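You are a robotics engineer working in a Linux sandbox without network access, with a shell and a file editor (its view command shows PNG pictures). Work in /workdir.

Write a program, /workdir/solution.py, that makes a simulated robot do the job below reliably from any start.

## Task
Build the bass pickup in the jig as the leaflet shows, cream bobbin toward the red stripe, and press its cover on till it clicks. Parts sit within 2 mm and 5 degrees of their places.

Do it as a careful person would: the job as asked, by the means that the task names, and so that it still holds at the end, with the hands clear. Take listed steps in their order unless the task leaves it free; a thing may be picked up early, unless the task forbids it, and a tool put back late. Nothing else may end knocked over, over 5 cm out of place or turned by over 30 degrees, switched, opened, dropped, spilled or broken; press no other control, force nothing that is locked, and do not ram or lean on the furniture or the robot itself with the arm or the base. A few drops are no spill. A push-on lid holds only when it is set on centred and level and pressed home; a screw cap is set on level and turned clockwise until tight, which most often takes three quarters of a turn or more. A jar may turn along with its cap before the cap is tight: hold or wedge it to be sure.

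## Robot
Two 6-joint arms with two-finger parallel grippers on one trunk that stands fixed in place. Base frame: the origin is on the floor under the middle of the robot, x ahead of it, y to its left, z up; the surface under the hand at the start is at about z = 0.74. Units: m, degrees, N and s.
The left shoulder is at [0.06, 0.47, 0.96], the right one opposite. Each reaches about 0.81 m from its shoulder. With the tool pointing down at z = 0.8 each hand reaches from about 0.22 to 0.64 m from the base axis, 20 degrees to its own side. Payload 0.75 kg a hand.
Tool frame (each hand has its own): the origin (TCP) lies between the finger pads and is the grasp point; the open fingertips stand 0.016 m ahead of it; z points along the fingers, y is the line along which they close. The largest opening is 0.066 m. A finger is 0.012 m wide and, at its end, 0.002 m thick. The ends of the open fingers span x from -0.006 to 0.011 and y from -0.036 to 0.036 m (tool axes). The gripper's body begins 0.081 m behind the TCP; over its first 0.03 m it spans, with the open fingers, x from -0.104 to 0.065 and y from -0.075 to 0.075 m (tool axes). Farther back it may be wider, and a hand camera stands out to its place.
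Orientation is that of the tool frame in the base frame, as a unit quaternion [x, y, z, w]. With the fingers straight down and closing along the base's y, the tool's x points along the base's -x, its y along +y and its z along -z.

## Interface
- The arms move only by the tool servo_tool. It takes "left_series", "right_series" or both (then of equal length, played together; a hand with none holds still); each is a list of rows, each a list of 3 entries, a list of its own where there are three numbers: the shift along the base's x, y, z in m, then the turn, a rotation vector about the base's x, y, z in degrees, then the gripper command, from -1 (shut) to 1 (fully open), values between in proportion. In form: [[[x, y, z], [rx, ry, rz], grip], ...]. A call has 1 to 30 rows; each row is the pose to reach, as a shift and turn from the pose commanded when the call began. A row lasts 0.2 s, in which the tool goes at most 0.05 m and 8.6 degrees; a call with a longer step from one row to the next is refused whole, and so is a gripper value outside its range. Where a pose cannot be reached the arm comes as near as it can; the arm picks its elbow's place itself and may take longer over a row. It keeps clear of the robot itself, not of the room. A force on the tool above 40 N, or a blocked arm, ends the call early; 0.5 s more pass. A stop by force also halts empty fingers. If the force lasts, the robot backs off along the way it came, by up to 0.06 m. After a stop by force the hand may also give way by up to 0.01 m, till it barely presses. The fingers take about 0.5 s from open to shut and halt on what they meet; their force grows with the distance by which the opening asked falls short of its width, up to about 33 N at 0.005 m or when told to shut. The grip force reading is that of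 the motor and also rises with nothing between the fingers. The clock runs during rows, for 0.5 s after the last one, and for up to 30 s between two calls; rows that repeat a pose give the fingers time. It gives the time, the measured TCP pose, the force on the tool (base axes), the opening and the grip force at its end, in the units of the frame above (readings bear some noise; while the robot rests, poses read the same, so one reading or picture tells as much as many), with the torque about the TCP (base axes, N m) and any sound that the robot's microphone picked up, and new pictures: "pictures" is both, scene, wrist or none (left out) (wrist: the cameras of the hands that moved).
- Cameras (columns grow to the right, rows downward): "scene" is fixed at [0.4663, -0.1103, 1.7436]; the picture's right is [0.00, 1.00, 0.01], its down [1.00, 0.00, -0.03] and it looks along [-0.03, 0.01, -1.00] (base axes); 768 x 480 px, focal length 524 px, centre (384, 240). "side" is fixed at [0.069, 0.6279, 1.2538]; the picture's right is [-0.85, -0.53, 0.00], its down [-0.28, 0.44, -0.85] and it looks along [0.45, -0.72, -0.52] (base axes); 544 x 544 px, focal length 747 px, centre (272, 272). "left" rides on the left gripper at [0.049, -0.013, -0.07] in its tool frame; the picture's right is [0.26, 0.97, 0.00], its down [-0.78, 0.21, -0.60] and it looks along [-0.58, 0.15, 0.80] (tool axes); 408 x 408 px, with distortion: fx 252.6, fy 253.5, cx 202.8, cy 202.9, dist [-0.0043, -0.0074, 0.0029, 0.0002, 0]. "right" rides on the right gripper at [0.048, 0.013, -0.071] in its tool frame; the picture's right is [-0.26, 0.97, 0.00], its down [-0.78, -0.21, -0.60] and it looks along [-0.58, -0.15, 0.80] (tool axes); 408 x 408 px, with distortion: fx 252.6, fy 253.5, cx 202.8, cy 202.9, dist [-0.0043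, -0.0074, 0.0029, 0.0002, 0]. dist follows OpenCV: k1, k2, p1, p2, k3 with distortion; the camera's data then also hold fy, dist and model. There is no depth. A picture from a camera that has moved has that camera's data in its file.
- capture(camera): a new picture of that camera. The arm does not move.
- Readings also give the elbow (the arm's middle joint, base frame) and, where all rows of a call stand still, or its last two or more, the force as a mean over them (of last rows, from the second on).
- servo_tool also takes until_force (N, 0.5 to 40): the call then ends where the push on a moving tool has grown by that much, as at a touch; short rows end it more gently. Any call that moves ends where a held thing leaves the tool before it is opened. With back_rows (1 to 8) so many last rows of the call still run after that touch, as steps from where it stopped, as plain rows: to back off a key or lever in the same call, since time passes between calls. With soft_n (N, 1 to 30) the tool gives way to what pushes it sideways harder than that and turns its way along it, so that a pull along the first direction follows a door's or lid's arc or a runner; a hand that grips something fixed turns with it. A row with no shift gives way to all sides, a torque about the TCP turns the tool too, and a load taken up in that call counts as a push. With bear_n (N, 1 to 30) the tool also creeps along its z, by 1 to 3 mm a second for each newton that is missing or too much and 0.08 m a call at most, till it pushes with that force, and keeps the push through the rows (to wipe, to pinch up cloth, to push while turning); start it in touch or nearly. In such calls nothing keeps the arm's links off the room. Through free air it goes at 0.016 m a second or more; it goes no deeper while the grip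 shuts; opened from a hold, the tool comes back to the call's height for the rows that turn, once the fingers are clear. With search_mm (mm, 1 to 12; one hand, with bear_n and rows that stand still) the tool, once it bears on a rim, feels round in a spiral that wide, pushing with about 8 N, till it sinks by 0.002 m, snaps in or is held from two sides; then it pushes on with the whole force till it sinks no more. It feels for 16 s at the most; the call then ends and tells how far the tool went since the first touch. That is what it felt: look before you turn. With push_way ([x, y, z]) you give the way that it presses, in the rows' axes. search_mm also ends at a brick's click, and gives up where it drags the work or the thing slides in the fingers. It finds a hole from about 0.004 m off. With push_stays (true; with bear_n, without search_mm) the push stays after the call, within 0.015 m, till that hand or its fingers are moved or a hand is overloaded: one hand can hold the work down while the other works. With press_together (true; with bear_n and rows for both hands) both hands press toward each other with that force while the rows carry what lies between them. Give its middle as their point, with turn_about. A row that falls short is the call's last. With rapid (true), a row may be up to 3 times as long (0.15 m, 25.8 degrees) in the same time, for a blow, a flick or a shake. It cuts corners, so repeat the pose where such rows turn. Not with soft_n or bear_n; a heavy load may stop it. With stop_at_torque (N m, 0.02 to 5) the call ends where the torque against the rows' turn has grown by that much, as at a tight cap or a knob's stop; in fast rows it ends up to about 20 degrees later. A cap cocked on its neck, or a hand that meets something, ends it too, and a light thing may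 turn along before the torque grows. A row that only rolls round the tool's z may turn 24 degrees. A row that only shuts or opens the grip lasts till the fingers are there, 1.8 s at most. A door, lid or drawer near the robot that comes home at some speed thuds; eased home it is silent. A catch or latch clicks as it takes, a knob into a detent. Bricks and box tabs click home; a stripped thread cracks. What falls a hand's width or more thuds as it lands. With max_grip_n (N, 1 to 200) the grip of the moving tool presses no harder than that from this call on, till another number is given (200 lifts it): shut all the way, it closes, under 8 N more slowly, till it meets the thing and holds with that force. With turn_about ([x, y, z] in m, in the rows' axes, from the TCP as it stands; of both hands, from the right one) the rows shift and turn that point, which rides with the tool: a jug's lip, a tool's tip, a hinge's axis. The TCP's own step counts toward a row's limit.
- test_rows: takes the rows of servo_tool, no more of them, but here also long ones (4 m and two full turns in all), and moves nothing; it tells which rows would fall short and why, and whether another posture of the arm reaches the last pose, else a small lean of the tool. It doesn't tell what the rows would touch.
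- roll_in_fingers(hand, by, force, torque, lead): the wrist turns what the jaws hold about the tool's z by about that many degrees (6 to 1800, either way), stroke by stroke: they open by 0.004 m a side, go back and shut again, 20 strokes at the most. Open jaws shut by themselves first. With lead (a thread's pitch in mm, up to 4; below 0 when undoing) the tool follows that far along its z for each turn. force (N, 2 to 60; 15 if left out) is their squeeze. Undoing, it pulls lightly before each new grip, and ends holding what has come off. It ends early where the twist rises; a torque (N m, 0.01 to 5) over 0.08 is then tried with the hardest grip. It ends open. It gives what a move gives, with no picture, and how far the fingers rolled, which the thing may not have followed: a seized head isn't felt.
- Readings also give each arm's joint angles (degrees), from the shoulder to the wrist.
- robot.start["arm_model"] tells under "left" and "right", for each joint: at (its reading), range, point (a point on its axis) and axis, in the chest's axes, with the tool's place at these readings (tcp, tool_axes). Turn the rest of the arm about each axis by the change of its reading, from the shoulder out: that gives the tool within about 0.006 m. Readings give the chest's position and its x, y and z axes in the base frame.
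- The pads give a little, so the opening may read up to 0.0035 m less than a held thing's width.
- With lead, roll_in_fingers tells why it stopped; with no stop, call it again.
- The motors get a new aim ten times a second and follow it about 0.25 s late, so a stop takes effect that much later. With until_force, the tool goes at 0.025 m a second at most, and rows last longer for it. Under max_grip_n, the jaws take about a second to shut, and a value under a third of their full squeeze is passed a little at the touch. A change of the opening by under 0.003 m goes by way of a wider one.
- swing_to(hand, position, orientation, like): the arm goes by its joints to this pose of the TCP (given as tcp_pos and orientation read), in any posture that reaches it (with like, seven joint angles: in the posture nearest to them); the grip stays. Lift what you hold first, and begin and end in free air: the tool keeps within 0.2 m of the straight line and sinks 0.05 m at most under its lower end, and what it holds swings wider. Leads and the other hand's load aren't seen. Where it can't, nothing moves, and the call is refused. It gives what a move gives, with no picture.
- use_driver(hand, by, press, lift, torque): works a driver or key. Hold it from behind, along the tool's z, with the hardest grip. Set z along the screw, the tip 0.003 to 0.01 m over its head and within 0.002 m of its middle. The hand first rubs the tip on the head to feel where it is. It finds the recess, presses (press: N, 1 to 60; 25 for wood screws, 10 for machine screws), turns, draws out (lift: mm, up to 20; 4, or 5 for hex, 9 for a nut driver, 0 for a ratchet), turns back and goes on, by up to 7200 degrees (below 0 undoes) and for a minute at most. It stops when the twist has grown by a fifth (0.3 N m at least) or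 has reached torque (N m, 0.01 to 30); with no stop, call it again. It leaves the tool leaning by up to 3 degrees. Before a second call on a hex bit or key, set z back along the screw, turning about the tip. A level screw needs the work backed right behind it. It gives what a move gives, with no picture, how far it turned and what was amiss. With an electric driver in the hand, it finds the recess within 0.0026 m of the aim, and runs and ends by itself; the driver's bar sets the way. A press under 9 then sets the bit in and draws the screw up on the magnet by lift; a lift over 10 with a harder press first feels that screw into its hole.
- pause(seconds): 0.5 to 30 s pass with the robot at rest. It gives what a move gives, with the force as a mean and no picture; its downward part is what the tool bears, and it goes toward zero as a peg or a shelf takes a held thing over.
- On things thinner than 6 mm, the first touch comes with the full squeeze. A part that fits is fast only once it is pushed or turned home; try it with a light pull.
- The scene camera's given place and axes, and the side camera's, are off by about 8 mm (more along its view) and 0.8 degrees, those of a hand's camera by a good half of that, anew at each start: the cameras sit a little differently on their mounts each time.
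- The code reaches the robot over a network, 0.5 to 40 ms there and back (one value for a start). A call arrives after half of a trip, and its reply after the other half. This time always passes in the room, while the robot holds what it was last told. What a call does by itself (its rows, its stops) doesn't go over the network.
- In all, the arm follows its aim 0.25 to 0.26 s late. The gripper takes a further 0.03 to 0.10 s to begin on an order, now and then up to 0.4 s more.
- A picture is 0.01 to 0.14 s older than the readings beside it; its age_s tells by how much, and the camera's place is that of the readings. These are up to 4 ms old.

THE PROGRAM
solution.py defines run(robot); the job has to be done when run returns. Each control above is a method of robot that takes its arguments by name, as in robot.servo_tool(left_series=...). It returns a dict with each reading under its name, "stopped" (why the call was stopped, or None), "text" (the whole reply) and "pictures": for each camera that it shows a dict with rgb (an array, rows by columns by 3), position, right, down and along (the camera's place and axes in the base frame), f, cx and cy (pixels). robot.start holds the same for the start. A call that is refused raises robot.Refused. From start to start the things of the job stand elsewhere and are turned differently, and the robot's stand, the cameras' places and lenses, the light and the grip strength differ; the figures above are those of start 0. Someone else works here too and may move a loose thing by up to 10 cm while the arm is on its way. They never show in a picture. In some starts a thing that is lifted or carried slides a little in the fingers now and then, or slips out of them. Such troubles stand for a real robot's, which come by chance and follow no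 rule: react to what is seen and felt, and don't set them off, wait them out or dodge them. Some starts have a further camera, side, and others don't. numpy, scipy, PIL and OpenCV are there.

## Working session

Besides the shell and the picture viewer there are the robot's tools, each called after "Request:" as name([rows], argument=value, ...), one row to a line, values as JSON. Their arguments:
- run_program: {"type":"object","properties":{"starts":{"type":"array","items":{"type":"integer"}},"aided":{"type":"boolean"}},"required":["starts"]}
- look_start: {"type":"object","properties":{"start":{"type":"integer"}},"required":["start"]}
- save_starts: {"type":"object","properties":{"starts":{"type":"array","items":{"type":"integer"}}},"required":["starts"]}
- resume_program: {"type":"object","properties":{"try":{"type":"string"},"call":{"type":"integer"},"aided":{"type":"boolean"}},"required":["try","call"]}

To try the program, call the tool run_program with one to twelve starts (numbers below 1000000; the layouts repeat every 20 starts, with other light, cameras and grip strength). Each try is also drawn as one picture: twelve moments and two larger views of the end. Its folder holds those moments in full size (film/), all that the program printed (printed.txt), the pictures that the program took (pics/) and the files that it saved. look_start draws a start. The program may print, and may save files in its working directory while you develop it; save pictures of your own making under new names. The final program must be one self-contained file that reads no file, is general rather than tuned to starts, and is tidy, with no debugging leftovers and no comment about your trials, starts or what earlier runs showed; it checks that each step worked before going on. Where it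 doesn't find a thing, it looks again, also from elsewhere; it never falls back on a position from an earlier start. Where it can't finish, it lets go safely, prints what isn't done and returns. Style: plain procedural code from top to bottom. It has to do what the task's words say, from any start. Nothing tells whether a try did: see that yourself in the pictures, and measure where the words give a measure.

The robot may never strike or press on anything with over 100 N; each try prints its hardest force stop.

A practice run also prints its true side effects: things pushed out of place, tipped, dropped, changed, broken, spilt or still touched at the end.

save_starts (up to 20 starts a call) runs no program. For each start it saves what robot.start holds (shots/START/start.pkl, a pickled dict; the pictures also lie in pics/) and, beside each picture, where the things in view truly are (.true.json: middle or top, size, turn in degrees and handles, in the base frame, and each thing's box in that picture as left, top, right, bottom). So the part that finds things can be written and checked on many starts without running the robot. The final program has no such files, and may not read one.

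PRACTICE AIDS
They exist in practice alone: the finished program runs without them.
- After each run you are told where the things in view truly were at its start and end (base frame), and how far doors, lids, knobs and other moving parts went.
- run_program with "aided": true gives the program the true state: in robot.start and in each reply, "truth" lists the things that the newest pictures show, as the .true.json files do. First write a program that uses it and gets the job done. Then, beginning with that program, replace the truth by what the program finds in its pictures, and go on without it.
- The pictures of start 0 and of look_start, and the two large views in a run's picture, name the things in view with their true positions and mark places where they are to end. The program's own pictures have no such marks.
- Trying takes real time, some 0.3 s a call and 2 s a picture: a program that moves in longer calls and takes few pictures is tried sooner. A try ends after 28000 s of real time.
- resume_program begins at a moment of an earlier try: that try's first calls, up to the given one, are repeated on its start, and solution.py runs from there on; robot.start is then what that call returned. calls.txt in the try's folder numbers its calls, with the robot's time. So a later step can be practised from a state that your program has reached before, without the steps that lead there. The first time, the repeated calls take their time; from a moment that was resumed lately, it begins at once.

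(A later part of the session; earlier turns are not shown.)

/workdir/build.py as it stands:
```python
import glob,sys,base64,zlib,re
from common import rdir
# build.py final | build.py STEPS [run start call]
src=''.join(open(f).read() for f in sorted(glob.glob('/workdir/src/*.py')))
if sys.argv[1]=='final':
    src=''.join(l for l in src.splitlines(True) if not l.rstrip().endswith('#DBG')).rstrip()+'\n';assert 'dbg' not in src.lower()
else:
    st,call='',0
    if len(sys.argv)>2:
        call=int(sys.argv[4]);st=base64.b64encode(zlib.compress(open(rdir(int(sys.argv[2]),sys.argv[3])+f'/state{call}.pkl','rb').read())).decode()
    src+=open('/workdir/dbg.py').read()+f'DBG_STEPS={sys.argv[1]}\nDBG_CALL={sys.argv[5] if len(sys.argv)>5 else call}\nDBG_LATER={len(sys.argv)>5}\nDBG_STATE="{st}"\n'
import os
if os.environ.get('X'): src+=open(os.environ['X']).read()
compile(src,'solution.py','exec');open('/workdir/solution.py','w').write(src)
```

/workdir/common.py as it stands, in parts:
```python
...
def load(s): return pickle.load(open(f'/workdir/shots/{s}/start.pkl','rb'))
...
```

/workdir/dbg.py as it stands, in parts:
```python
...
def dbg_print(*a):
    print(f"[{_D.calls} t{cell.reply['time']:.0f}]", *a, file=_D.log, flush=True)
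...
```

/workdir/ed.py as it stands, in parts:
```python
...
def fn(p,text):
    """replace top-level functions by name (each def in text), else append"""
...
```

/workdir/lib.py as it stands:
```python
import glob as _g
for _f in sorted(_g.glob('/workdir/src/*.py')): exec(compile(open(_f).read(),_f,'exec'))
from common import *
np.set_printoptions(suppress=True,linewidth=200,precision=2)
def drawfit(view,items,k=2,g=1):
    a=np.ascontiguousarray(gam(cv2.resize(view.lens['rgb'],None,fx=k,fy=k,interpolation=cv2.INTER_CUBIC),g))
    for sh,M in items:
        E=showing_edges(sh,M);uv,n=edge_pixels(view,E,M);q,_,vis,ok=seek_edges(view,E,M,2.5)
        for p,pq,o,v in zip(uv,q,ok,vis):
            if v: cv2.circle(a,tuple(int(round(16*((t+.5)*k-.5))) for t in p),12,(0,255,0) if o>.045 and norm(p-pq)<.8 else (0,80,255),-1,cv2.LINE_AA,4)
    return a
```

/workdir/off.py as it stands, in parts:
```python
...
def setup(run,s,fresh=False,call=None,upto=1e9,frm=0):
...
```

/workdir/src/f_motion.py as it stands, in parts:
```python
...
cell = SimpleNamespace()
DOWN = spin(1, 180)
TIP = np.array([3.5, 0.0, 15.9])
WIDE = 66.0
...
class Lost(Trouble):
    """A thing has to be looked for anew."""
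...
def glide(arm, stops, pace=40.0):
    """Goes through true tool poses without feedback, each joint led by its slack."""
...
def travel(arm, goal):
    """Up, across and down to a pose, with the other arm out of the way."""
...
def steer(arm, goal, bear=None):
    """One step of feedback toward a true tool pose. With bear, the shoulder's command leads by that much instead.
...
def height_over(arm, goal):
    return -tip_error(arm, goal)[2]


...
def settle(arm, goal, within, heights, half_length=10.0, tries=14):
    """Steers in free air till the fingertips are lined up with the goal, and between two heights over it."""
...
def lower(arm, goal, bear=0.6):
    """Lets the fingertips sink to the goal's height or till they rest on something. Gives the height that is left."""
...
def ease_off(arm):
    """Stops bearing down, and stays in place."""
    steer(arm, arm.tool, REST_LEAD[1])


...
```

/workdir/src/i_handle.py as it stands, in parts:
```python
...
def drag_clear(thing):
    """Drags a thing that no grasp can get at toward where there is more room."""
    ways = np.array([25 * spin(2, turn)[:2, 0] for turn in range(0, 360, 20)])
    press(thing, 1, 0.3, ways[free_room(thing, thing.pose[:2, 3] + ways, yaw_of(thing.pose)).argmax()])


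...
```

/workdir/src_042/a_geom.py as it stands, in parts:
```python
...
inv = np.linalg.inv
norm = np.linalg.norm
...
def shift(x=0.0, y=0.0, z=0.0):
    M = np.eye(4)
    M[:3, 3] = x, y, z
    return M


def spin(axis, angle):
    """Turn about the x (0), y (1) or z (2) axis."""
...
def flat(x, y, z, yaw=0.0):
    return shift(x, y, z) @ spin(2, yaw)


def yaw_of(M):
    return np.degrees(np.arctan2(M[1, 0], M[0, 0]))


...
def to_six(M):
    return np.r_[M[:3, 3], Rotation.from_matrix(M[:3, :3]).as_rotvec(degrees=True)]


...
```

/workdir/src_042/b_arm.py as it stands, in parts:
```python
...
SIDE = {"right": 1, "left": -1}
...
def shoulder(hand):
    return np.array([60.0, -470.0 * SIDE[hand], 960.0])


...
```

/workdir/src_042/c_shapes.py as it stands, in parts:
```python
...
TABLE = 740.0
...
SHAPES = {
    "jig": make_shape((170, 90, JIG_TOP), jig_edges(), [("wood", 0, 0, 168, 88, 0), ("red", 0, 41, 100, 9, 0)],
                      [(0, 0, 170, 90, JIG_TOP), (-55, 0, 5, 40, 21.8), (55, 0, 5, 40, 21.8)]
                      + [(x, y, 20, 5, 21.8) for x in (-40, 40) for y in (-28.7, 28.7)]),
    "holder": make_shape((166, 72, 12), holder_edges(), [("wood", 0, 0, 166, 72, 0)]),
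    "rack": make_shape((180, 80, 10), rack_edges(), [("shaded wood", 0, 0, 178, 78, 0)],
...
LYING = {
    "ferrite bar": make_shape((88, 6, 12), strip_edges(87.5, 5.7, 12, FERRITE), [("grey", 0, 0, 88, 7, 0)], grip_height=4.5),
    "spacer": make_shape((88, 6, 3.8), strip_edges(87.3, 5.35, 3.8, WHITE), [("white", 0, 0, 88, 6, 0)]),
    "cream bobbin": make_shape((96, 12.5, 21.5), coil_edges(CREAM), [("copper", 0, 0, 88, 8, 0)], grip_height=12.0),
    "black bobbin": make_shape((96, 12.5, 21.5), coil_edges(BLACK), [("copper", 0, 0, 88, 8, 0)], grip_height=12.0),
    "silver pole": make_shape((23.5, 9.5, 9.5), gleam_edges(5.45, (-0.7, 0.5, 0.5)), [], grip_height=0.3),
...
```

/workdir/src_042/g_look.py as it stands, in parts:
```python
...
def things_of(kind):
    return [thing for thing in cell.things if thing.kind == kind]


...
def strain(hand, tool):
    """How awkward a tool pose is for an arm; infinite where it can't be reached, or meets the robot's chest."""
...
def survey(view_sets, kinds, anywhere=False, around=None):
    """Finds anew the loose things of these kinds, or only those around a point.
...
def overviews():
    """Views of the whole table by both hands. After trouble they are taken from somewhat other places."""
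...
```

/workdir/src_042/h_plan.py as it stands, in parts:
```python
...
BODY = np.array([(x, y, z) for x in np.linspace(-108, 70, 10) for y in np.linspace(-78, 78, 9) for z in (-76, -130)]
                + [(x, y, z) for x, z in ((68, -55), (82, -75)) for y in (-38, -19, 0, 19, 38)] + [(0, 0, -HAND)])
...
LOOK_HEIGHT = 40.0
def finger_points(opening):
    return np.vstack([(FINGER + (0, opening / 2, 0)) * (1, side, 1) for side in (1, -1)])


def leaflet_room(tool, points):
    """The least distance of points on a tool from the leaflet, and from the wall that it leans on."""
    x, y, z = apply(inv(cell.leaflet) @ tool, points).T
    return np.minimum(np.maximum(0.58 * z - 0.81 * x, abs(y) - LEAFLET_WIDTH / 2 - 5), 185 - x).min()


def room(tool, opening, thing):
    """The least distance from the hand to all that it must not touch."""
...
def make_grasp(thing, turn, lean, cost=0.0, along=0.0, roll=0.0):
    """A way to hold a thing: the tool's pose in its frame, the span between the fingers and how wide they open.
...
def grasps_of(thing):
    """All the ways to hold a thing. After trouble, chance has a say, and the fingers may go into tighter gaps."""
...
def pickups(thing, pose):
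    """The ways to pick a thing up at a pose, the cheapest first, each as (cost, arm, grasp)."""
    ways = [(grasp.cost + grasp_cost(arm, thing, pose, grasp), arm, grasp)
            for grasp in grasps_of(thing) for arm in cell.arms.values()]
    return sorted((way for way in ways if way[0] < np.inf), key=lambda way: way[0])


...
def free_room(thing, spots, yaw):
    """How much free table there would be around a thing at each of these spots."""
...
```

```bash
cd /workdir && cp -r src src_044 && cat ed.py && cat > e45.py <<'E'
from ed import *
fn('i_handle','''def press(thing, opening, bear, way=None):
    """Bears down on a thing with both fingertips, this far apart, and drags it if a way is given. Gives the arm that did."""
    top = thing.pose @ shift(z=thing.shape.solids[0][4] - thing.shape.grip_height)
    stances = [(0, 0), (180, 0)] if way is None else [(turn, share) for turn in range(0, 360, 30) for share in (0, -0.2, 0.2, -0.4, 0.4)]
    goals = [(abs(lean) / 3 + 30 * abs(share), top @ shift(share * thing.shape.size[0]) @ make_grasp(thing, turn, lean).pose)
             for turn, share in stances for lean in (0, 5, -5, 10, -10, 20, -20, 30, -30, 40, -40)]
    ways = [(cost + strain(hand, goal), arm, goal) for cost, goal in goals if room(goal, opening, thing) > 1.5
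            for hand, arm in cell.arms.items()]
    cost, arm, goal = min(ways, key=lambda way: way[0], default=(np.inf, None, None))
    if cost == np.inf:
        raise Lost(f"no hand can press on the {thing.kind}")
    arm.opening = opening
    travel(arm, shift(z=12) @ goal)
    settle(arm, goal, 0.6, (1.5, 6))
    lower(arm, shift(z=-20) @ goal, bear)
    dbg_print("pressed", height_over(arm, goal), way, to_six(inv(thing.pose) @ goal @ shift(*TIP) @ DOWN))  #DBG
    for share in [] if way is None else np.linspace(0.1, 1, 10):
        steer(arm, shift(*share * way, height_over(arm, goal)) @ goal, bear)
    ease_off(arm)
    glide(arm, [shift(z=25) @ arm.tool], 5)
    return arm
''')
fn('i_handle','''def drag_clear(thing):
    """Drags a thing that no grasp can get at toward where there is more room, and into an arm's reach."""
    ways = np.array([30 * spin(2, turn)[:2, 0] for turn in range(0, 360, 20)])
    spots = thing.pose[:2, 3] + ways
    nearest = np.min([norm(spots - shoulder(hand)[:2], axis=1) for hand in SIDE], 0)
    merits = np.minimum(free_room(thing, spots, yaw_of(thing.pose)), 20) - np.maximum(nearest - 600, 0) / 2
    press(thing, 1, 0.3, ways[merits.argmax()])
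''')
E
python e45.py && python build.py 17 && cat > t81.py <<'E'
from off import *
import time,sys,lib,collections
L=pickle.load(open('layouts.pkl','rb'))
rng=np.random.default_rng(1)
class Done(Exception): pass
def fake_travel(arm,goal): raise Done()
lib.travel=fake_travel
_press=lib.press
def press(thing,o,b,way):
    try: _press(thing,o,b,way)
    except Done: thing.pose=shift(*way,0)@thing.pose
lib.press=press
C=collections.Counter()
for s in L:
    vars(cell).update(pickle.loads(L[s]));vars(cell).update(misses=[],chance=np.random.default_rng(0))
    for t in cell.things: t.shape=SHAPES[t.kind]
    for kind in sys.argv[1].split(','):
        t=things_of(kind)[0];p0=t.pose.copy();n=0
        for _ in range(200):
            a=rng.uniform(0,6.283);d=rng.uniform(50,100);t.pose=flat(p0[0,3]+d*np.cos(a),p0[1,3]+d*np.sin(a),TABLE,yaw_of(p0)+rng.uniform(-5,5))
            if free_room(t,t.pose[None,:2,3],yaw_of(t.pose))[0]<5: continue
            n+=1;cell.troubles=1;q=t.pose.copy();res='ok'
            for k in range(5):
                if pickups(t,t.pose): break
                try: drag_clear(t);res=f'drag{k+1}'
                except Trouble: res='FAIL';break
            C[kind,res]+=1
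            if res not in('ok','drag1'): print(s,kind,res,to_six(q)[[0,1,5]].round(),min(norm(q[:2,3]-shoulder(h)[:2]) for h in SIDE).round(),free_room(t,q[None,:2,3],yaw_of(q)).round(),flush=True)
            if n>=int(sys.argv[2]): break
        t.pose=p0
print(sorted(C.items()))
E
time python t81.py "cream bobbin,black bobbin" 8
```

```text
import re
def sub(p,*pairs):
    p='/workdir/src/'+p+'.py' if '.' not in p else p
    s=open(p).read()
    for a,b in zip(pairs[::2],pairs[1::2]):
        assert s.count(a)==1,(p,a,s.count(a));s=s.replace(a,b)
    open(p,'w').write(s)
def fn(p,text):
    """replace top-level functions by name (each def in text), else append"""
    p='/workdir/src/'+p+'.py' if '.' not in p else p
    s=open(p).read();last=None
    for part in re.split(r'\n\n\n(?=def )',text.strip('\n')):
        name=re.match(r'def (\w+)',part).group(1);m=re.search(r'^def '+name+r'\(.*?(?=\n\n\n|\n?\Z)',s,re.S|re.M)
        if m: s=s[:m.start()]+part+s[m.end():];last=m.start()+len(part)
        elif last: s=s[:last]+'\n\n\n'+part+s[last:];last+=3+len(part)
        else: s=s.rstrip('\n')+'\n\n\n'+part+'\n\n\n'
    open(p,'w').write(s)
def rm(p,*names):
    p='/workdir/src/'+p+'.py';s=open(p).read()
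    for name in names:
        s,n=re.subn(r'^def '+name+r'\(.*?(\n\n\n|\Z)','',s,1,re.S|re.M);assert n,name
    open(p,'w').write(s)
47 cream bobbin FAIL [726. 151.  60.] 739.0 [40.]
47 cream bobbin FAIL [701. 111.  56.] 734.0 [21.]
47 cream bobbin drag2 [705. 171.  54.] 711.0 [22.]
47 cream bobbin drag2 [686. 129.  61.] 713.0 [38.]
[(('black bobbin', 'drag1'), 2), (('black bobbin', 'ok'), 150), (('cream bobbin', 'FAIL'), 2), (('cream bobbin', 'drag1'), 1), (('cream bobbin', 'drag2'), 2), (('cream bobbin', 'ok'), 140)]
real	8m5.511s
user	8m5.501s
sys	0m0.076s
```

```bash
cd /workdir && cat build.py && sed -n 36,80p dbg.py && tail -4 runs/044_start147/calls.txt
```

```text
import glob,sys,base64,zlib,re
from common import rdir
# build.py final | build.py STEPS [run start call]
src=''.join(open(f).read() for f in sorted(glob.glob('/workdir/src/*.py')))
if sys.argv[1]=='final':
    src=''.join(l for l in src.splitlines(True) if not l.rstrip().endswith('#DBG')).rstrip()+'\n';assert 'dbg' not in src.lower()
else:
    st,call='',0
    if len(sys.argv)>2:
        call=int(sys.argv[4]);st=base64.b64encode(zlib.compress(open(rdir(int(sys.argv[2]),sys.argv[3])+f'/state{call}.pkl','rb').read())).decode()
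    src+=open('/workdir/dbg.py').read()+f'DBG_STEPS={sys.argv[1]}\nDBG_CALL={sys.argv[5] if len(sys.argv)>5 else call}\nDBG_LATER={len(sys.argv)>5}\nDBG_STATE="{st}"\n'
import os
if os.environ.get('X'): src+=open(os.environ['X']).read()
compile(src,'solution.py','exec');open('/workdir/solution.py','w').write(src)
def dbg_mark(tag):
    dbg_print('MARK', tag)
    pickle.dump({k: v for k, v in vars(cell).items() if k not in ('robot', 'reply')}, open(f'state{_D.calls}.pkl', 'wb'))
def dbg_resume():
    if not DBG_STATE or cell.reply['time'] < 1: return False
    vars(cell).update(pickle.loads(zlib.decompress(base64.b64decode(DBG_STATE))))
    for t in cell.things: t.shape = LYING[t.kind] if t.shape.size[2] != SHAPES[t.kind].size[2] else SHAPES[t.kind]
    vars(cell).setdefault('front', 265)
    if isinstance(cell.leaflet, tuple): cell.leaflet = flat(cell.leaflet[0], cell.leaflet[2] - 214, TABLE)
    for t in cell.things: vars(t).setdefault('sure', 'pole' not in t.kind or (t.shape.round and t.score > 0.8))
    for a in cell.arms.values():
        for k, v in vars(make_arm(a.hand)).items(): vars(a).setdefault(k, v)
    note_reply(cell.reply); _D.calls = DBG_CALL
    if DBG_LATER:
        for a in cell.arms.values(): lose_step(a); a.opening = min(a.width + 9, 66); a.parked = False
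    return True
def dbg_skip(step):
    i = [s is step for s in STEPS].index(True)
    return i < len(cell.built) or i >= DBG_STEPS
_get_bearings = get_bearings
def get_bearings():
    if not dbg_resume(): _get_bearings()
_run = run
def run(robot):
    try: _run(robot)
    except Exception: dbg_print(traceback.format_exc()); print(traceback.format_exc()[-400:])
    dbg_mark('end')
    pickle.dump(_D.views, open('views.pkl', 'wb')); pickle.dump(_D.steer, open('steer.pkl', 'wb'))
806 1253.0 s servo_tool
807 1254.0 s pause
808 1254.0 s capture
809 1266.7 s servo_tool
```

```bash
cd /workdir && cat > x_nomiss.py <<'E'
_gb2 = get_bearings
def get_bearings():
    _gb2(); cell.misses = []; survey([overviews()], ("cream bobbin",), anywhere=True)
E
X=x_nomiss.py python build.py 6 44 147 809
```

```text
(no output)
```

Request:
resume_program(try="044_start147", call=809)

```text
start 147: the program ran to its end; ended at 1659 s after 258 calls; force stops 0; side effects: none; picture: runs/045_start147/film.png
truly, at the start (base frame, m): pickup base plate middle [0.394, -0.363, 0.762], turned -80.0 degrees; ferrite bar middle [0.455, -0.352, 0.757], turned -80.0 degrees; spacer strip middle [0.49, -0.346, 0.757], turned -80.0 degrees; spacer strip middle [0.52, -0.341, 0.757], turned -80.0 degrees; cream bobbin middle [0.644, 0.172, 0.746], turned 56.0 degrees; gold pole piece middle [0.435, -0.046, 0.752], turned -76.0 degrees; gold pole piece middle [0.392, 0.185, 0.752], turned 57.0 degrees; gold pole piece middle [0.536, 0.13, 0.752], turned -138.0 degrees; gold pole piece middle [0.558, -0.268, 0.752], turned -23.0 degrees; gold pole piece middle [0.525, 0.034, 0.752], turned 128.0 degrees; black bobbin middle [0.429, -0.221, 0.746], turned 89.0 degrees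; silver pole piece middle [0.348, 0.159, 0.752], turned -19.0 degrees; silver pole piece middle [0.559, -0.031, 0.752], turned -33.0 degrees; silver pole piece middle [0.436, -0.1, 0.752], turned 66.0 degrees; silver pole piece middle [0.384, -0.113, 0.752], turned -131.0 degrees; silver pole piece middle [0.483, -0.028, 0.752], turned -69.0 degrees
truly, at the end (base frame, m): pickup base plate middle [0.528, -0.14, 0.766], turned 90.0 degrees; ferrite bar middle [0.527, -0.14, 0.763], turned 90.0 degrees; spacer strip middle [0.509, -0.14, 0.763], turned 90.0 degrees; spacer strip middle [0.546, -0.14, 0.763], turned 90.0 degrees; cream bobbin middle [0.516, -0.141, 0.773], turned -90.0 degrees; gold pole piece middle [0.435, -0.046, 0.752], turned -76.0 degrees; gold pole piece middle [0.392, 0.185, 0.752], turned 57.0 degrees; gold pole piece middle [0.536, 0.13, 0.752], turned -138.0 degrees; gold pole piece middle [0.558, -0.268, 0.752], turned -23.0 degrees; gold pole piece middle [0.525, 0.034, 0.752], turned 128.0 degrees; black bobbin middle [0.538, -0.14, 0.773], turned -90.0 degrees; silver pole piece middle [0.348, 0.159, 0.752], turned -19.0 degrees; silver pole piece middle [0.559, -0.031, 0.752], turned -33.0 degrees; silver pole piece middle [0.436, -0.1, 0.752], turned 66.0 degrees; silver pole piece middle [0.384, -0.113, 0.752], turned -131.0 degrees; silver pole piece middle [0.483, -0.028, 0.752], turned -69.0 degrees
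Trying again: no hand can get at the cream bobbin.
Trying again: no hand can get at the cream bobbin.
Trying again: no hand can get at the cream bobbin.
The pickup is built, and its cover has clicked on.
```

```bash
cd /workdir && grep -v "#[0-9]* survey\| own " runs/045_start147/log.txt | head -24 | cut -c1-200
```

```text
[848 t1319] survey crea0(613,94,57):0.87
[848 t1319] TROUBLE no hand can get at the cream bobbin
[888 t1382] survey rack-0(446,-354,10):0.90 crea0(613,94,57):0.87
[888 t1382] TROUBLE no hand can get at the cream bobbin
[928 t1447] survey rack-0(447,-354,10):0.93 crea0(613,94,57):0.87
[931 t1465]   st [ 2.19 -1.88  2.73 -0.15 -0.69  0.09] z16.0 lead [ 0.6  -1.52] Fz 2.4
[932 t1466]   st [ 0.52 -0.15  1.31  0.37 -0.22  0.15] z17.5 lead [-2.04 -0.42] Fz -1.5
[933 t1466]   st [-0.54 -0.16 -0.58  0.23 -0.22  0.22] z16.5 lead [-0.35 -0.39] Fz 2.1
[934 t1467]   st [-0.01 -0.68 -1.07  0.07 -0.44  0.22] z16.1 lead [-0.34 -0.39] Fz 2.7
[935 t1468]   st [-0.74  0.31 -1.88  0.43 -0.24  0.15] z16.5 lead [-0.33 -0.36] Fz 2.2
[936 t1468]   st [-0.4  -0.7   1.4   0.09 -0.32  0.18] z13.6 lead [-0.08 -0.37] Fz 4.7
[937 t1469]   st [-0.08 -0.99  0.14  0.02 -0.42  0.17] z12.0 lead [-0.07 -0.36] Fz 4.6
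[938 t1470]   st [-0.42 -0.88 -1.18  0.02 -0.4   0.11] z11.6 lead [-0.06 -0.36] Fz 5.5
[939 t1471]   st [-1.22 -0.42 -1.66  0.17 -0.16  0.12] z11.8 lead [ 0.19 -0.31] Fz 7.7
[940 t1472]   st [-1.21 -0.34 -1.41  0.17 -0.15  0.12] z11.7 lead [ 0.3  -0.31] Fz 7.3
[940 t1472] pressed -3.3125877443544596 [-22.98  19.28] [ -0.    -0.    15.   -23.51 -23.51 -87.75]
[941 t1472]   st [-3.88  1.64  0.09  0.31  0.64 -0.1 ] z11.6 lead [0.3  2.31] Fz 13.5
[942 t1473]   st [-4.48  2.5  -0.03  0.61  1.   -0.14] z11.6 lead [0.3  2.85] Fz 14.3
[943 t1474]   st [-3.06  2.15  0.01  0.54  0.5  -0.11] z11.6 lead [0.3 2.6] Fz 14.1
[944 t1475]   st [-3.27  2.71 -0.04  0.54  0.76  0.01] z11.7 lead [0.3  2.66] Fz 13.2
[945 t1476]   st [-3.16  2.92 -0.05  0.33  0.54 -0.02] z11.7 lead [0.3 1.9] Fz 13.6
[946 t1476]   st [-2.17  2.76  0.22  0.42  0.61  0.04] z11.5 lead [0.3  3.09] Fz 15.1
[947 t1477]   st [-2.75  3.68  0.07  0.38  0.43  0.06] z11.4 lead [0.3  1.93] Fz 12.4
[948 t1478]   st [-1.08  2.1  -0.15  0.18  0.47  0.16] z11.6 lead [0.3  3.27] Fz 16.0
```

```bash
cd /workdir && grep -v "#[0-9]* survey\| own \| st \[" runs/045_start147/log.txt | tail -n +7 | head -14 | cut -c1-200; grep -h "survey.*\(gold\|silv\)" runs/04[0-4]*/log.txt | grep -v "cove" | wc -l; grep -v "#[0-9]* survey\| own \| st \[" runs/044_start148/log.txt | tail -62 | head -44 | cut -c1-230
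```

```text
[952 t1482] TROUBLE no hand can get at the cream bobbin
[990 t1532] survey rack0(446,-354,10):0.94 crea0(585,113,57):0.87
[990 t1532] MARK cream bobbin
[990 t1532] plan cream bobbin 16.6 left [  8.   5.  22. -19.  18.  -3.] [380. -50. 740.   0.   0. 120.] False
[994 t1561] #49 locate cream bobbin 164/164 [ 0.39  0.37  1.16 -0.01 -0.03 -0.03]
[1005 t1570] gripped 21.9 24.0 [ 0.11 -0.48  0.33 -0.38 -0.47 -0.21]
[1008 t1573] #50 fresh cream bobbin 138/138 [ 0.63 -0.14  0.68 -2.25 -0.03 -1.05]
[1019 t1594] MARK cream bobbin
[1019 t1594] plan cream bobbin 1.3 right [ 7.  0. 25.  0. 12.  0.] [ 516. -141.  767.   -0.    0.  -90.] True
[1026 t1614] #51 locate cream bobbin 164/164 [-0.22 -0.56  0.42 -0.41  0.06  0.04]
[1036 t1623] gripped 21.0 24.4 [-0.28  0.44  0.32  0.02  0.33  0.01]
[1039 t1625] #52 fresh cream bobbin 144/144 [-0.41  0.12  0.04 -0.31  0.12 -0.1 ]
[1044 t1638]    slide [ 0.01 -0.03 -0.   -0.02  0.04  0.01]
[1044 t1638] #53 hold cream bobbin 132/144 [ 0.01 -0.03 -0.   -0.02  0.04  0.01]
187
[1380 t1782] plan gold pole 1.9 right [-13.   0.  14. -59.   0. 170.] [340. -15. 751.  62.  62. -74.] True
[1383 t1791] #326 locate gold pole 15/42 [16.72 -2.   -3.74 34.96 -1.74 -1.01]
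[1383 t1791] TROUBLE the gold pole isn't where it was
[1423 t1845] spotted Lgo18(449,-107)0.64 go18(454,-114)0.62 Lgo40(472,-135)0.57 Lgo18(454,-86)0.49 go12(346,190)0.48 Lgo18(454,-74)0.46 go18(454,-22)0.43 go40(506,-134)0.43 go40(502,-42)0.41
[1423 t1845] survey rack0(390,-310,8):0.84 Lgold18(449,-107,145):0.64
[1433 t1868] spotted go40(489,-97)0.51 go40(492,-111)0.49 Lgo18(447,-107)0.49 Lgo18(453,-74)0.45 Lgo40(471,-134)0.43 go40(464,-70)0.42 go18(453,-112)0.40 go40(464,-100)0.37 go40(464,-84)0.37
[1433 t1868] survey gold40(489,-97,-0):0.51
[1433 t1868] MARK gold pole
[1433 t1868] plan gold pole 0.6 right [  3.  -5.  29.   5.   9. -60.] [475. -55. 760.   0.   0. -15.] True
[1436 t1878] #342 locate gold pole 30/30 [ 5.79 -1.9  -0.    0.    0.    0.  ]
[1443 t1885] gripped 0.0 19.1 [-0.2  -0.12 -1.28  0.07  0.44 -0.03]
[1446 t1889] TROUBLE the fingers didn't close on the gold pole as they should
[1455 t1900] spotted Lgo40(483,-60)0.48 go40(476,-58)0.45 Lgo18(449,-107)0.42 Lgo18(526,-72)0.39 go18(453,-109)0.38 Lgo40(476,-133)0.38 Lgo18(526,-92)0.36 Lgo40(468,-70)0.35 Lgo40(511,-86)0.34
[1455 t1900] survey
[1455 t1900] TROUBLE no loose gold pole is in sight
[1492 t1952] spotted Lgo18(448,-107)0.55 go18(450,-113)0.53 Lgo40(470,-134)0.52 Lgo18(453,-86)0.47 Lgo18(453,-74)0.46 go12(345,188)0.45 go12(402,45)0.39 Lgo12(349,190)0.39 Lgo40(474,-48)0.37
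[1492 t1952] survey rack-0(389,-311,8):0.87 Lgold18(448,-107,144):0.55
[1502 t1974] spotted go40(492,-111)0.48 go40(464,-69)0.47 Lgo18(453,-74)0.45 go18(452,-115)0.44 Lgo40(470,-134)0.43 Lgo18(447,-107)0.40 Lgo40(466,-74)0.40 go40(464,-100)0.38 go40(464,-86)0.36
[1502 t1974] survey
[1502 t1974] TROUBLE no loose gold pole is in sight
[1540 t2023] spotted go18(451,-113)0.60 Lgo40(471,-135)0.55 go40(505,-133)0.53 Lgo18(453,-86)0.48 Lgo18(454,-74)0.47 go18(455,-24)0.46 Lgo18(448,-107)0.45 go12(346,186)0.45 go40(469,-129)0.42
[1540 t2023] survey rack0(390,-310,8):0.84 gold18(451,-113,0):0.60
[1550 t2047] spotted Lgo40(471,-134)0.47 Lgo18(453,-76)0.45 go40(464,-72)0.43 go18(453,-111)0.39 go40(489,-97)0.36 go40(466,-116)0.35 go18(454,-80)0.35 go40(464,-86)0.33 go40(467,-135)0.33
[1550 t2047] survey
[1550 t2047] TROUBLE no loose gold pole is in sight
[1588 t2099] spotted Lgo40(471,-136)0.53 go18(450,-113)0.50 Lgo18(456,-86)0.49 Lgo18(455,-74)0.47 Lgo12(401,42)0.44 Lgo18(449,-107)0.44 Lgo0(739,182)0.42 go12(400,40)0.41 go40(467,-135)0.39
[1588 t2099] survey rack0(390,-311,8):0.86 Lgold40(471,-136,2):0.53
[1598 t2123] spotted Lgo40(472,-131)0.46 Lgo40(509,-116)0.40 go40(470,-134)0.39 Lgo40(509,-128)0.35 go40(510,-134)0.35 go40(467,-93)0.35 Lgo40(466,-102)0.33 go18(453,-110)0.32 go40(477,-97)0.30
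[1598 t2123] survey
[1598 t2123] TROUBLE no loose gold pole is in sight
[1637 t2177] spotted Lgo0(746,180)0.48 Lgo18(453,-86)0.46 Lgo18(453,-74)0.45 Lgo18(449,-107)0.43 Lgo40(474,-51)0.42 go12(346,190)0.42 go40(505,-45)0.40 Lgo12(401,42)0.39 Lgo40(471,-135)0.39
[1637 t2177] survey rack0(390,-310,8):0.87 Lgold-0(746,180,75):0.48
[1637 t2177] survey
[1637 t2177] TROUBLE no loose gold pole is in sight
[1676 t2240] spotted go18(454,-113)0.51 Lgo18(454,-86)0.49 go12(347,190)0.48 go12(344,42)0.46 Lgo18(454,-74)0.46 Lgo40(473,-135)0.44 Lgo40(481,-57)0.44 Lgo12(401,42)0.42 Lgo12(339,43)0.42
[1676 t2240] survey rack0(390,-310,8):0.86 gold18(454,-113,-0):0.51
[1685 t2259] spotted go40(492,-112)0.51 Lgo18(454,-76)0.45 go40(490,-98)0.43 Lgo40(466,-78)0.39 go18(454,-68)0.37 Lgo40(464,-104)0.36 go18(454,-84)0.35 Lgo40(472,-135)0.35 Lgo40(466,-90)0.34
[1685 t2259] survey gold40(492,-112,-0):0.51
[1685 t2259] MARK gold pole
[1685 t2259] plan gold pole 0.6 right [  2.  -6.  29.   7.   9. -75.] [475. -55. 760.   0.   0.   0.] True
[1688 t2268] #418 locate gold pole 30/30 [ 4.87 -3.59  0.   -0.   -0.    0.  ]
[1698 t2277] gripped 0.0 18.4 [ 0.21 -0.34  0.56 -0.28  0.09  0.2 ]
[1701 t2281] TROUBLE the fingers didn't close on the gold pole as they should
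[1710 t2292] spotted Lgo18(526,-88)0.36 go40(472,-131)0.34 Lgo40(474,-134)0.34 Lgo40(482,-88)0.30 Lgo40(468,-90)0.28 Lgo40(482,-72)0.28 Lgo40(483,-106)0.28 Lgo40(466,-106)0.27 Lgo18(526,-76)0.27
```

```bash
cd /workdir && rm -f v/a.png; python sv.py 044 148 '326,339-341' 4 1
```

```text
(no output)
```

View /workdir/v/a.png

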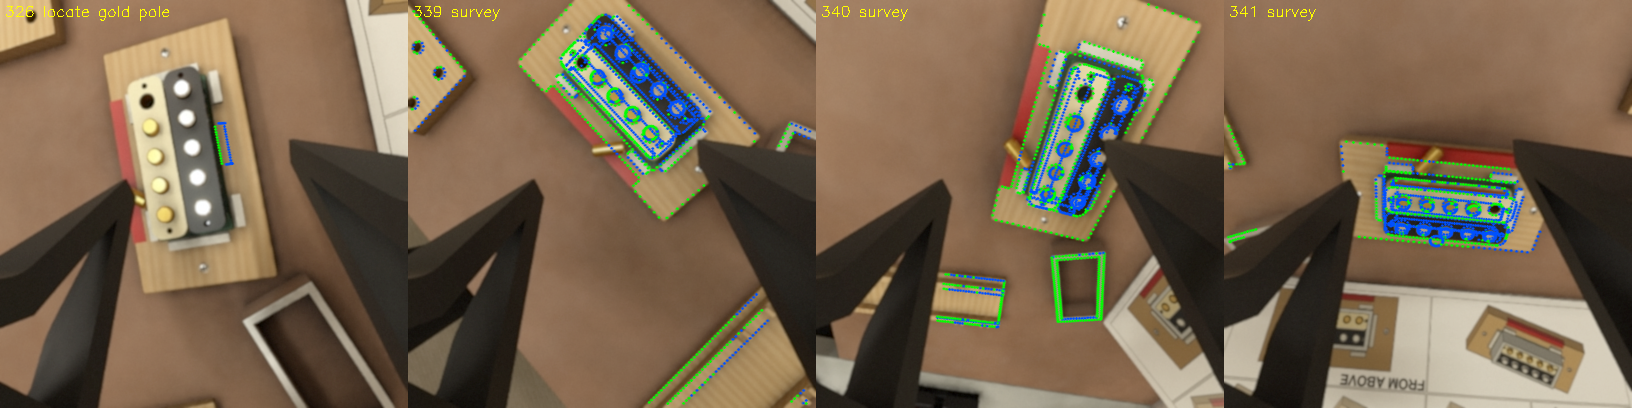

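```bash
cd /workdir && cat src/d_vision.py && grep -n "gleam\|POLE\|pole" -A1 src/c_shapes.py
```

```text
# ---------------------------------------------------------------- fitting edge models to pictures

def make_view(picture):
    """A picture made ready for measuring. Edges are measured in linear light, where blur doesn't shift them."""
    rgb = np.asarray(picture["rgb"], np.float32)
    image, light = (cv2.GaussianBlur(layer, (0, 0), 0.7) for layer in (rgb, 255 * (rgb / 255) ** 2.2))
    return SimpleNamespace(lens=picture, image=image, light=light, hidden=np.zeros(rgb.shape[:2], np.uint8))


def pixels(view, points):
    """Where points, given in the camera's frame, show in the picture."""
    lens = view.lens
    depth = np.maximum(points[..., 2], 1.0)
    x, y = points[..., 0] / depth, points[..., 1] / depth
    if lens.get("dist") is not None:
        k1, k2, p1, p2, k3 = lens["dist"]
        r = np.minimum(x * x + y * y, 3)
        s = 1 + r * (k1 + r * (k2 + r * k3))
        x, y = (x * s + 2 * p1 * x * y + p2 * (r + 2 * x * x),
                y * s + p1 * (r + 2 * y * y) + 2 * p2 * x * y)
    return np.stack([lens["f"] * x + lens["cx"], lens.get("fy", lens["f"]) * y + lens["cy"]], -1) - 0.5


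def sample(image, uv):
    grid = uv.astype(np.float32)
    return cv2.remap(image, grid, None, cv2.INTER_LINEAR, borderMode=cv2.BORDER_REPLICATE)


def in_sight(view, uv):
    rows, columns = view.hidden.shape
    u, v = np.rint(uv[..., 0]).astype(int), np.rint(uv[..., 1]).astype(int)
    inside = (u > 3) & (u < columns - 4) & (v > 3) & (v < rows - 4)
    return inside & (view.hidden[v * inside, u * inside] == 0)


def behind(view, hulls, margin=4):
    """The view with all hidden that these convex bodies (corners in the camera's frame) cover."""
    hidden = view.hidden.copy()
    for corners in hulls:
        outline = cv2.convexHull(np.rint(np.clip(pixels(view, corners), -9000, 9000)).astype(np.int32))
        cv2.fillConvexPoly(hidden, outline, 1)
        cv2.polylines(hidden, [outline], True, 1, 2 * margin)
    return SimpleNamespace(**{**vars(view), "hidden": hidden})


def showing_edges(shape, M):
    """The edge samples of a shape that show, at pose M in the camera's frame."""
    edges = shape.edges
    ray = inv(M)[:3, 3] - edges[:, :3]
    slope = (ray[:, 0] * edges[:, 4] - ray[:, 1] * edges[:, 3]) / np.maximum(ray[:, 2], 1)
    return edges[(slope >= edges[:, 9]) & (slope < edges[:, 10])]


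def edge_pixels(view, edges, M):
    """The samples' places in the picture and their outward normals."""
    uv = pixels(view, apply(M, edges[:, :3]))
    along = pixels(view, apply(M, edges[:, :3] + 0.1 * edges[:, 3:6])) - uv
    return uv, np.c_[-along[:, 1], along[:, 0]] / (norm(along, axis=1)[:, None] + 1e-9)


def seek_edges(view, edges, M, reach):
    """Looks across each sample for a step of its tone: where, which way, whether seen, how strong."""
    uv, normal = edge_pixels(view, edges, M)
    steps = np.arange(-reach - 1, reach + 1.01, 0.5)
    across = uv[:, None] + steps[None, :, None] * normal[:, None]
    along = np.c_[-normal[:, 1], normal[:, 0]][:, None]
    profile = sum(sample(view.light, across + k * along) for k in (-1.5, -0.5, 0.5, 1.5)) / 4
    level = cv2.blur(profile, (13, 1), borderType=cv2.BORDER_REPLICATE)[:, 1:-1] + 6
    each, offset = np.arange(len(uv)), np.zeros(len(uv))
    for window in (reach, 1.0):
        change, tone = (profile[:, :-2] - profile[:, 2:]) / level, edges[:, None, 6:9]
        fall = np.where(tone.any(2), (change * tone).sum(2), 0.4 * norm(change, axis=2))
        before, at, after = fall[:, :-2], fall[:, 1:-1], fall[:, 2:]
        peaks = at * (at >= before) * (at > after)
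        best = each, np.argmax(peaks * np.exp(-0.5 * ((steps[2:-2] - offset[:, None]) / window) ** 2), 1)
        offset = steps[2:-2][best[1]] + 0.25 * (before - after)[best] / np.minimum((before - 2 * at + after)[best], -1e-9)
        level = np.broadcast_to(level, profile[:, 2:].shape)[each, best[1] + 1][:, None]
    seen = in_sight(view, uv)
    return uv + offset[:, None] * normal, normal, seen, peaks[best] * seen


def pixel_slopes(view, points, normal, M):
    """How far the points move along their normals for each small shift and turn of the shape."""
    motions = [np.tile(axis, (len(points), 1)) for axis in np.eye(3)]
    motions += [np.radians(np.cross(axis, points)) for axis in np.eye(3)]
    change = pixels(view, apply(M, points + 0.01 * np.array(motions))) - pixels(view, apply(M, points))
    return (change * normal).sum(2).T / 0.01


def fit(view, shape, guess, doubt, reaches=(6, 4, 2.5, 2.5), start=(0,) * 6):
    """Fits a shape's pose in the camera's frame. Doubt is how far off the guess may be, in its own axes.

    A seventh unknown takes up the pixels by which bright things seem to swell.
    """
    prior, values = np.diag(1 / np.square([*doubt, 0.5])), np.r_[start, 0.0]
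    result = SimpleNamespace(pose=guess @ from_six(values))
    for reach in reaches:
        edges = showing_edges(shape, result.pose)
        spots, normal, seen, strength = seek_edges(view, edges, result.pose, reach)
        found = strength > 0.045
        edges, spots, normal = edges[found], spots[found], normal[found]
        swell = np.sign(edges[:, 6:9].sum(1))
        slopes = np.c_[pixel_slopes(view, edges[:, :3], normal, result.pose), swell]
        noise = 0.5 + edges[:, 11] * view.lens["f"] / norm(guess[:3, 3])
        for spread in (reach, reach / 2, reach / 4, reach / 6, reach / 6):
            miss = ((spots - pixels(view, apply(result.pose, edges[:, :3]))) * normal).sum(1) - swell * values[6]
            weighted = slopes.T / (1 + (miss / np.maximum(spread, noise)) ** 2) ** 2 / noise ** 2
            weight = weighted @ slopes + prior
            values = values + np.linalg.solve(weight, weighted @ miss - prior @ values)
            result.pose = guess @ from_six(values)
    met = strength[found][abs(miss) < noise + 0.2]
    result.seen, result.found, result.off, result.spread = seen.sum(), len(met), values[:6], inv(weight)[:6, :6]
    result.share, result.merit = len(met) / (result.seen + 3), np.tanh(met / 0.15).sum() / (result.seen + 3)
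    result.swell = values[6]  #DBG
    return result


def merit(match):
    return match.merit


def sweep(view, shape, guess, radius, yaws=(0,)):
    """The pose, in the plane of the guess and within the radius, at which the edges match best."""
    blurred = cv2.GaussianBlur(np.log(view.image + 25), (0, 0), 1.3)
    usable = np.pad(1 - view.hidden[1:-1, 1:-1], 1)[..., None]
    rise_u, rise_v = (cv2.Sobel(blurred, -1, a, 1 - a) / 8 * usable for a in (1, 0))
    ticks = np.linspace(-radius, radius, 2 * min(int(radius * view.lens["f"] / norm(guess[:3, 3]) / 2), 30) + 3)
    offsets = np.array([(x, y, 0) for x in ticks for y in ticks])
    best, best_score = guess, -np.inf
    for yaw in yaws:
        M = guess @ spin(2, yaw)
        edges = showing_edges(shape, M)
        normal = edge_pixels(view, edges, M)[1]
        uv = pixels(view, apply(M, offsets[:, None] + edges[:, :3]))
        rise = ((sample(rise_u, uv) * normal[:, :1] + sample(rise_v, uv) * normal[:, 1:]) * edges[:, 6:9]).sum(2)
        score = np.tanh(-rise / 0.05).mean(1)
        if score.max() > best_score:
            best, best_score = M @ shift(*offsets[score.argmax()]), score.max()
    return best


6:POLE_PITCH = 16.85
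7-HOLDER_PITCH = 32.0
--
12:# far rounding and gleam may displace it.
13-ALWAYS, FACING, AVERTED = (-np.inf, np.inf), (0, np.inf), (-np.inf, 0)
--
77:    edges += [arc(POLE_PITCH * i, 0, 12.5, 9.95, hole_tone) for i in range(-2, 3)]
78-    edges += [arc(x, 0, 12.5, 3.5, hole_tone, 6) for x in (-43.1, 43.1)]
--
99:def gleam_edges(width, tone):
100:    """The bright band along a lying pole, whose flanks mirror the table."""
101-    return oblong(0, 0, 6.4, 22.5, width, tone, pitch=1.5)[1::2] + oblong(0, 0, 9, 22.5, width, tone, pitch=1)[::2]
--
133:    "silver pole": make_shape((9.4, 9.4, 23), [arc(0, 0, 23.1, 8.7, SILVER, 30)], [], grip_height=13.0,
134-                              is_round=True),
135:    "gold pole": make_shape((9.4, 9.4, 23), [arc(0, 0, 23.1, 8.7, GOLD, 30)], [], grip_height=13.0,
136-                            is_round=True),
--
145:    "silver pole": make_shape((23.5, 9.5, 9.5), gleam_edges(5.45, (-0.7, 0.5, 0.5)), [], grip_height=0.3),
146:    "gold pole": make_shape((23.5, 9.5, 9.5), gleam_edges(6.0, GOLD), [], grip_height=0.3),
147-}
148:POLE_RINGS = make_shape((9.5, 9.5, 23.5), [arc(0, 0, 23.5, 7.7, ANY_TONE, 30), arc(0, 0, 22.7, 9.4, ANY_TONE, 18)], [])
149-
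--
153:    "silver pole": make_shape((9.5, 9.5, 23.5), [arc(0, 0, 22.6, 9, LIGHT, 30)], [], is_round=True),
154:    "gold pole": make_shape((9.5, 9.5, 23.5), [arc(0, 0, 23.3, 9, WARM, 30, when=AVERTED),
155-                                               arc(0, 0, 19, 9.7, WARM, 30, when=FACING)], [], is_round=True),
```

```bash
cd /workdir && for d in runs/0[2-4]*; do if [ -f $d/printed.txt ] && ! grep -q "test drop" $d/solution.py; then grep -H "Trying again" $d/printed.txt | sed 's|runs/||; s|/printed.txt:Trying again:||' | uniq; fi; done | cut -d' ' -f2- | sort | uniq -c | sort -rn | head -40; grep -l "cover has clicked" runs/*/printed.txt | wc -l
```

```text
      7 the silver pole isn't where it was.
      6 the silver pole isn't between the fingers.
      6 the silver pole doesn't go into its place.
      4 the gold pole doesn't go into its place.
      4 the black bobbin isn't where it was.
      4 the base plate isn't where it was.
      4 no loose silver pole is in sight.
      4 no loose cream bobbin is in sight.
      3 the gold pole isn't where it was.
      3 no hand can get at the silver pole.
      2 the right arm stopped in row 4 (right hand): the held thing left the tool.
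      2 the right arm stopped in row 15 (right hand): the held thing left the tool.
      2 the right arm fell short.
      2 the left arm stopped in row 1 (left hand): the held thing left the tool.
      2 the gold pole doesn't show in its place.
      2 the fingers didn't close on the base plate as they should.
      2 the ferrite bar isn't between the fingers.
      2 the cream bobbin isn't where it was.
      2 something is in the way of the silver pole.
      2 no loose gold pole is in sight.
      1 the silver pole doesn't show in its place.
      1 the right arm stopped: stopped in row 2 (right hand): the force on the tool passed its limit at 56 N (the readings are from after the stop); the commanded pose is now the measured one.
      1 the right arm stopped: stopped in row 10 (right hand): the held thing left the tool; the commanded pose is now the measured one.
      1 the right arm stopped: stopped in row 1 (right hand): the held thing left the tool; the commanded pose is now the measured one.
      1 the right arm stopped: stopped in row 1 (right hand): the force on the tool passed its limit at 40 N (the readings are from after the stop); the commanded pose is now the measured one.
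      1 the right arm stopped in row 7 (right hand): the held thing left the tool.
      1 the right arm stopped in row 6 (right hand): the held thing left the tool.
      1 the right arm stopped in row 13 (right hand): the held thing left the tool.
      1 the right arm stopped in row 1 (right hand): the held thing left the tool.
      1 the right arm stopped in row 1 (right hand): the force on the tool passed its limit at 40 N (the readings are from after the stop).
      1 the left arm stopped in row 9 (left hand): the held thing left the tool.
      1 the left arm stopped in row 8 (left hand): the force on the tool passed its limit at 51 N (the readings are from after the stop).
      1 the left arm stopped in row 8 (left hand): the force on the tool passed its limit at 43 N (the readings are from after the stop).
      1 the left arm stopped in row 5 (left hand): the held thing left the tool.
      1 the left arm stopped in row 4 (left hand): the held thing left the tool.
      1 the left arm stopped in row 4 (left hand): the force on the tool passed its limit at 40 N (the readings are from after the stop).
      1 the left arm stopped in row 11 (left hand): the held thing left the tool.
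      1 the left arm fell short.
      1 the fingers didn't close on the silver pole as they should.
      1 the ferrite bar doesn't sit right.
67
```

```bash
cd /workdir && ls runs/044_start152/ | tr '\n' ' '; grep -v "#[0-9]* survey\| own \| st \[\|spotted" runs/044_start152/log.txt | tail -42 | head -16 | cut -c1-200; rm -f v/a.png; python sv.py 044 152 '221-222' 4 1.5
```

```text
calls.txt film film.png log.txt pics printed.txt solution.py state1271.pkl state1291.pkl state137.pkl state187.pkl state243.pkl state289.pkl state338.pkl state399.pkl state441.pkl state484.pkl state557.pkl state605.pkl state657.pkl state700.pkl state76.pkl state934.pkl state940.pkl steer.pkl views.pkl [877 t1152] survey rack-0(392,-256,9):0.91 silv20(451,-87,0):0.62
[887 t1175] survey
[887 t1175] TROUBLE no loose silver pole is in sight
[924 t1225] survey rack-0(392,-256,9):0.90 Lsilv40(499,-10,91):0.71
[934 t1246] survey Lsilv40(491,11,-0):0.50
[934 t1246] MARK silver pole
[934 t1246] plan silver pole 4.7 right [-13.   0.  14. -59.   0. 170.] [350.   5. 751.  62.  62. -74.] True
[939 t1260] #281 locate silver pole 35/40 [ -9.04   0.07  -0.89 -34.99   0.25   0.79]
[940 t1262] TEXT None ['right hand out of reach, approached as far as the arm can: row 4 (row 4: joint 2 at its end (1 is at the shoulder); short by 0.013 m and 6.0 degrees)']
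[940 t1262] TROUBLE the right arm fell short
[940 t1262] MARK silver pole
[940 t1262] plan silver pole 15.1 left [ -3.   0.  16.   0.  -0. 180.] [340. -10. 740.   0.   0.  90.] False
[948 t1281] #282 locate silver pole 35/40 [-8.12 16.69 -8.83  7.14  0.86  0.11]
[969 t1298] gripped 0.0 12.2 [ 0.73  2.82 -1.07  0.67 -0.21  0.21]
[972 t1302] TROUBLE the fingers didn't close on the silver pole as they should
[1011 t1351] survey rack-0(392,-256,9):0.91 Lsilv-0(593,-51,90):0.61
```

View /workdir/v/a.png

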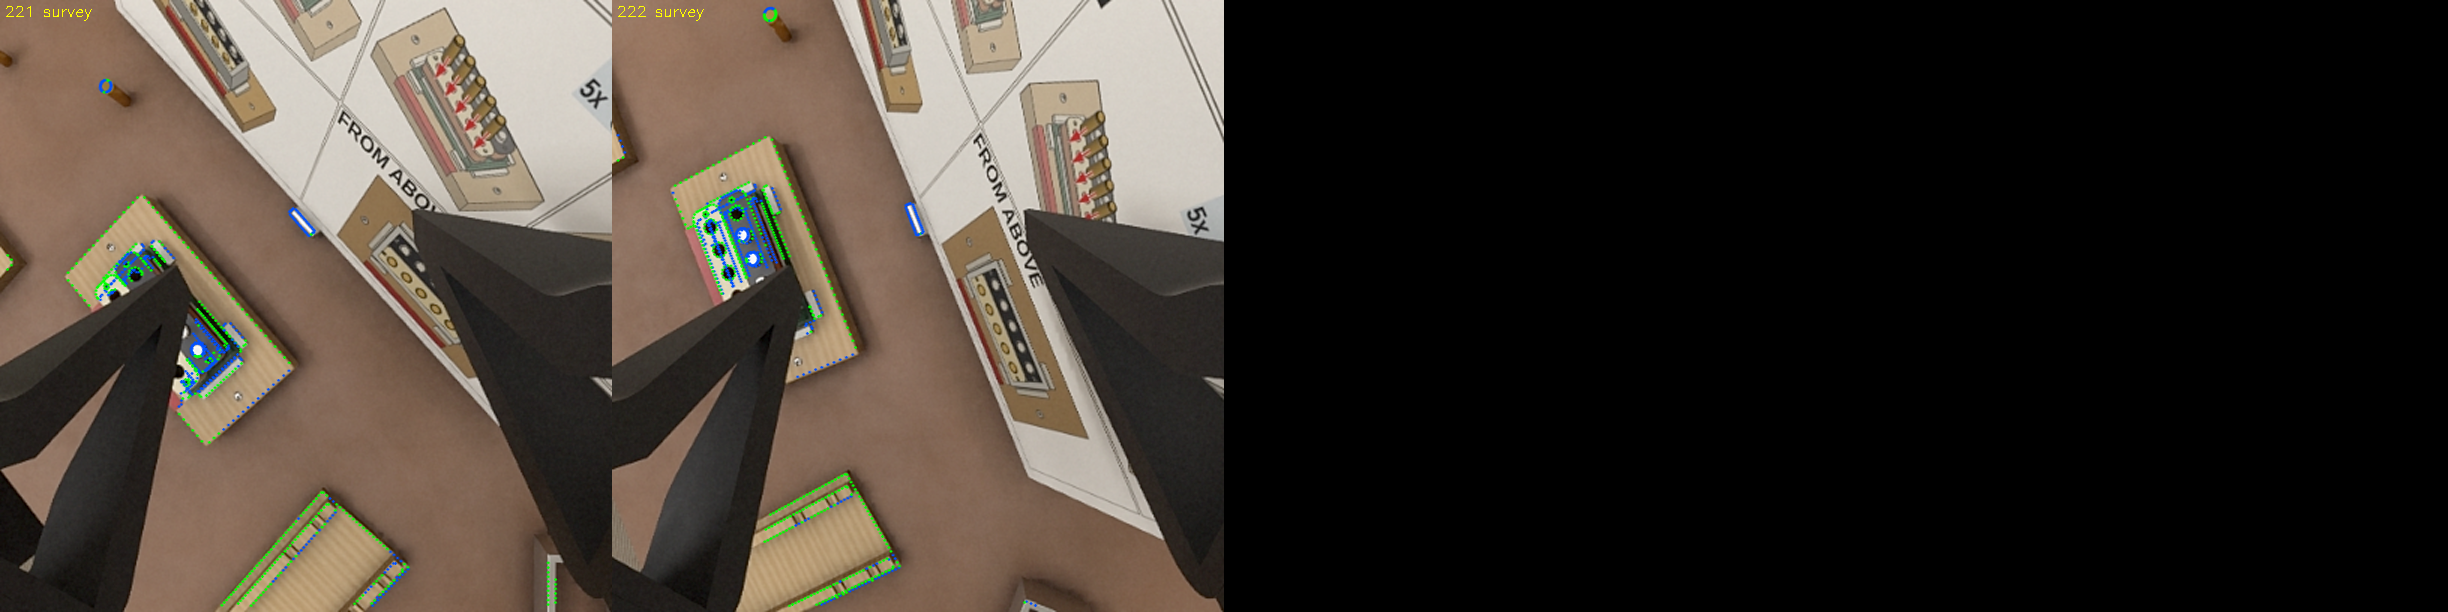

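```bash
cd /workdir && cat > t82.py <<'E'
from off import *
for run,s,call,pose in((44,152,934,flat(594,-48,TABLE,90)),):
    V=setup(run,s,call=call,upto=0)
    print(to_six(cell.leaflet).round(1), to_six(inv(cell.leaflet)@pose).round(1))
    t=[t for t in things_of('silver pole') if t.state=='loose'][0]; t.pose=pose;t.shape=LYING[t.kind];cell.troubles=1
    rows=[]
    for hand,arm in cell.arms.items():
        for g in grasps_of(t):
            tool=t.pose@g.pose
            s=strain(hand,tool); r=room(tool,g.opening,t); l=leaflet_room(shift(z=LOOK_HEIGHT)@tool,finger_points(WIDE))-4
            if s<np.inf: rows.append((round(r,1),hand,to_six(g.pose@shift(*TIP)@DOWN).round(1),round(s,1),round(l,1),round(leaflet_room(tool,BODY),1),round(leaflet_room(tool,finger_points(g.opening)),1)))
    for r in sorted(rows,key=lambda r:-r[0])[:12:2]: print(*r)
E
python t82.py; grep -h "Lsilv\|Lgold" runs/041_start119/log.txt | grep "\] survey" | head -4 | cut -c1-200
```

```text
[598.  -36.  740.    0.    0.    0.5] [ -4.1 -12.    0.    0.    0.   89.5]
[652 t874] survey rack-0(393,-222,152):0.90 silv-0(544,156,-0):0.94 silv-0(578,224,0):0.93 Lsilv0(593,-7,89):0.78
[764 t1014] survey Lsilv-0(596,-10,89):0.79
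[804 t1073] survey rack-0(393,-222,152):0.91 Lsilv0(595,-11,89):0.77
[808 t1087] survey Lsilv-0(596,-10,89):0.80
```

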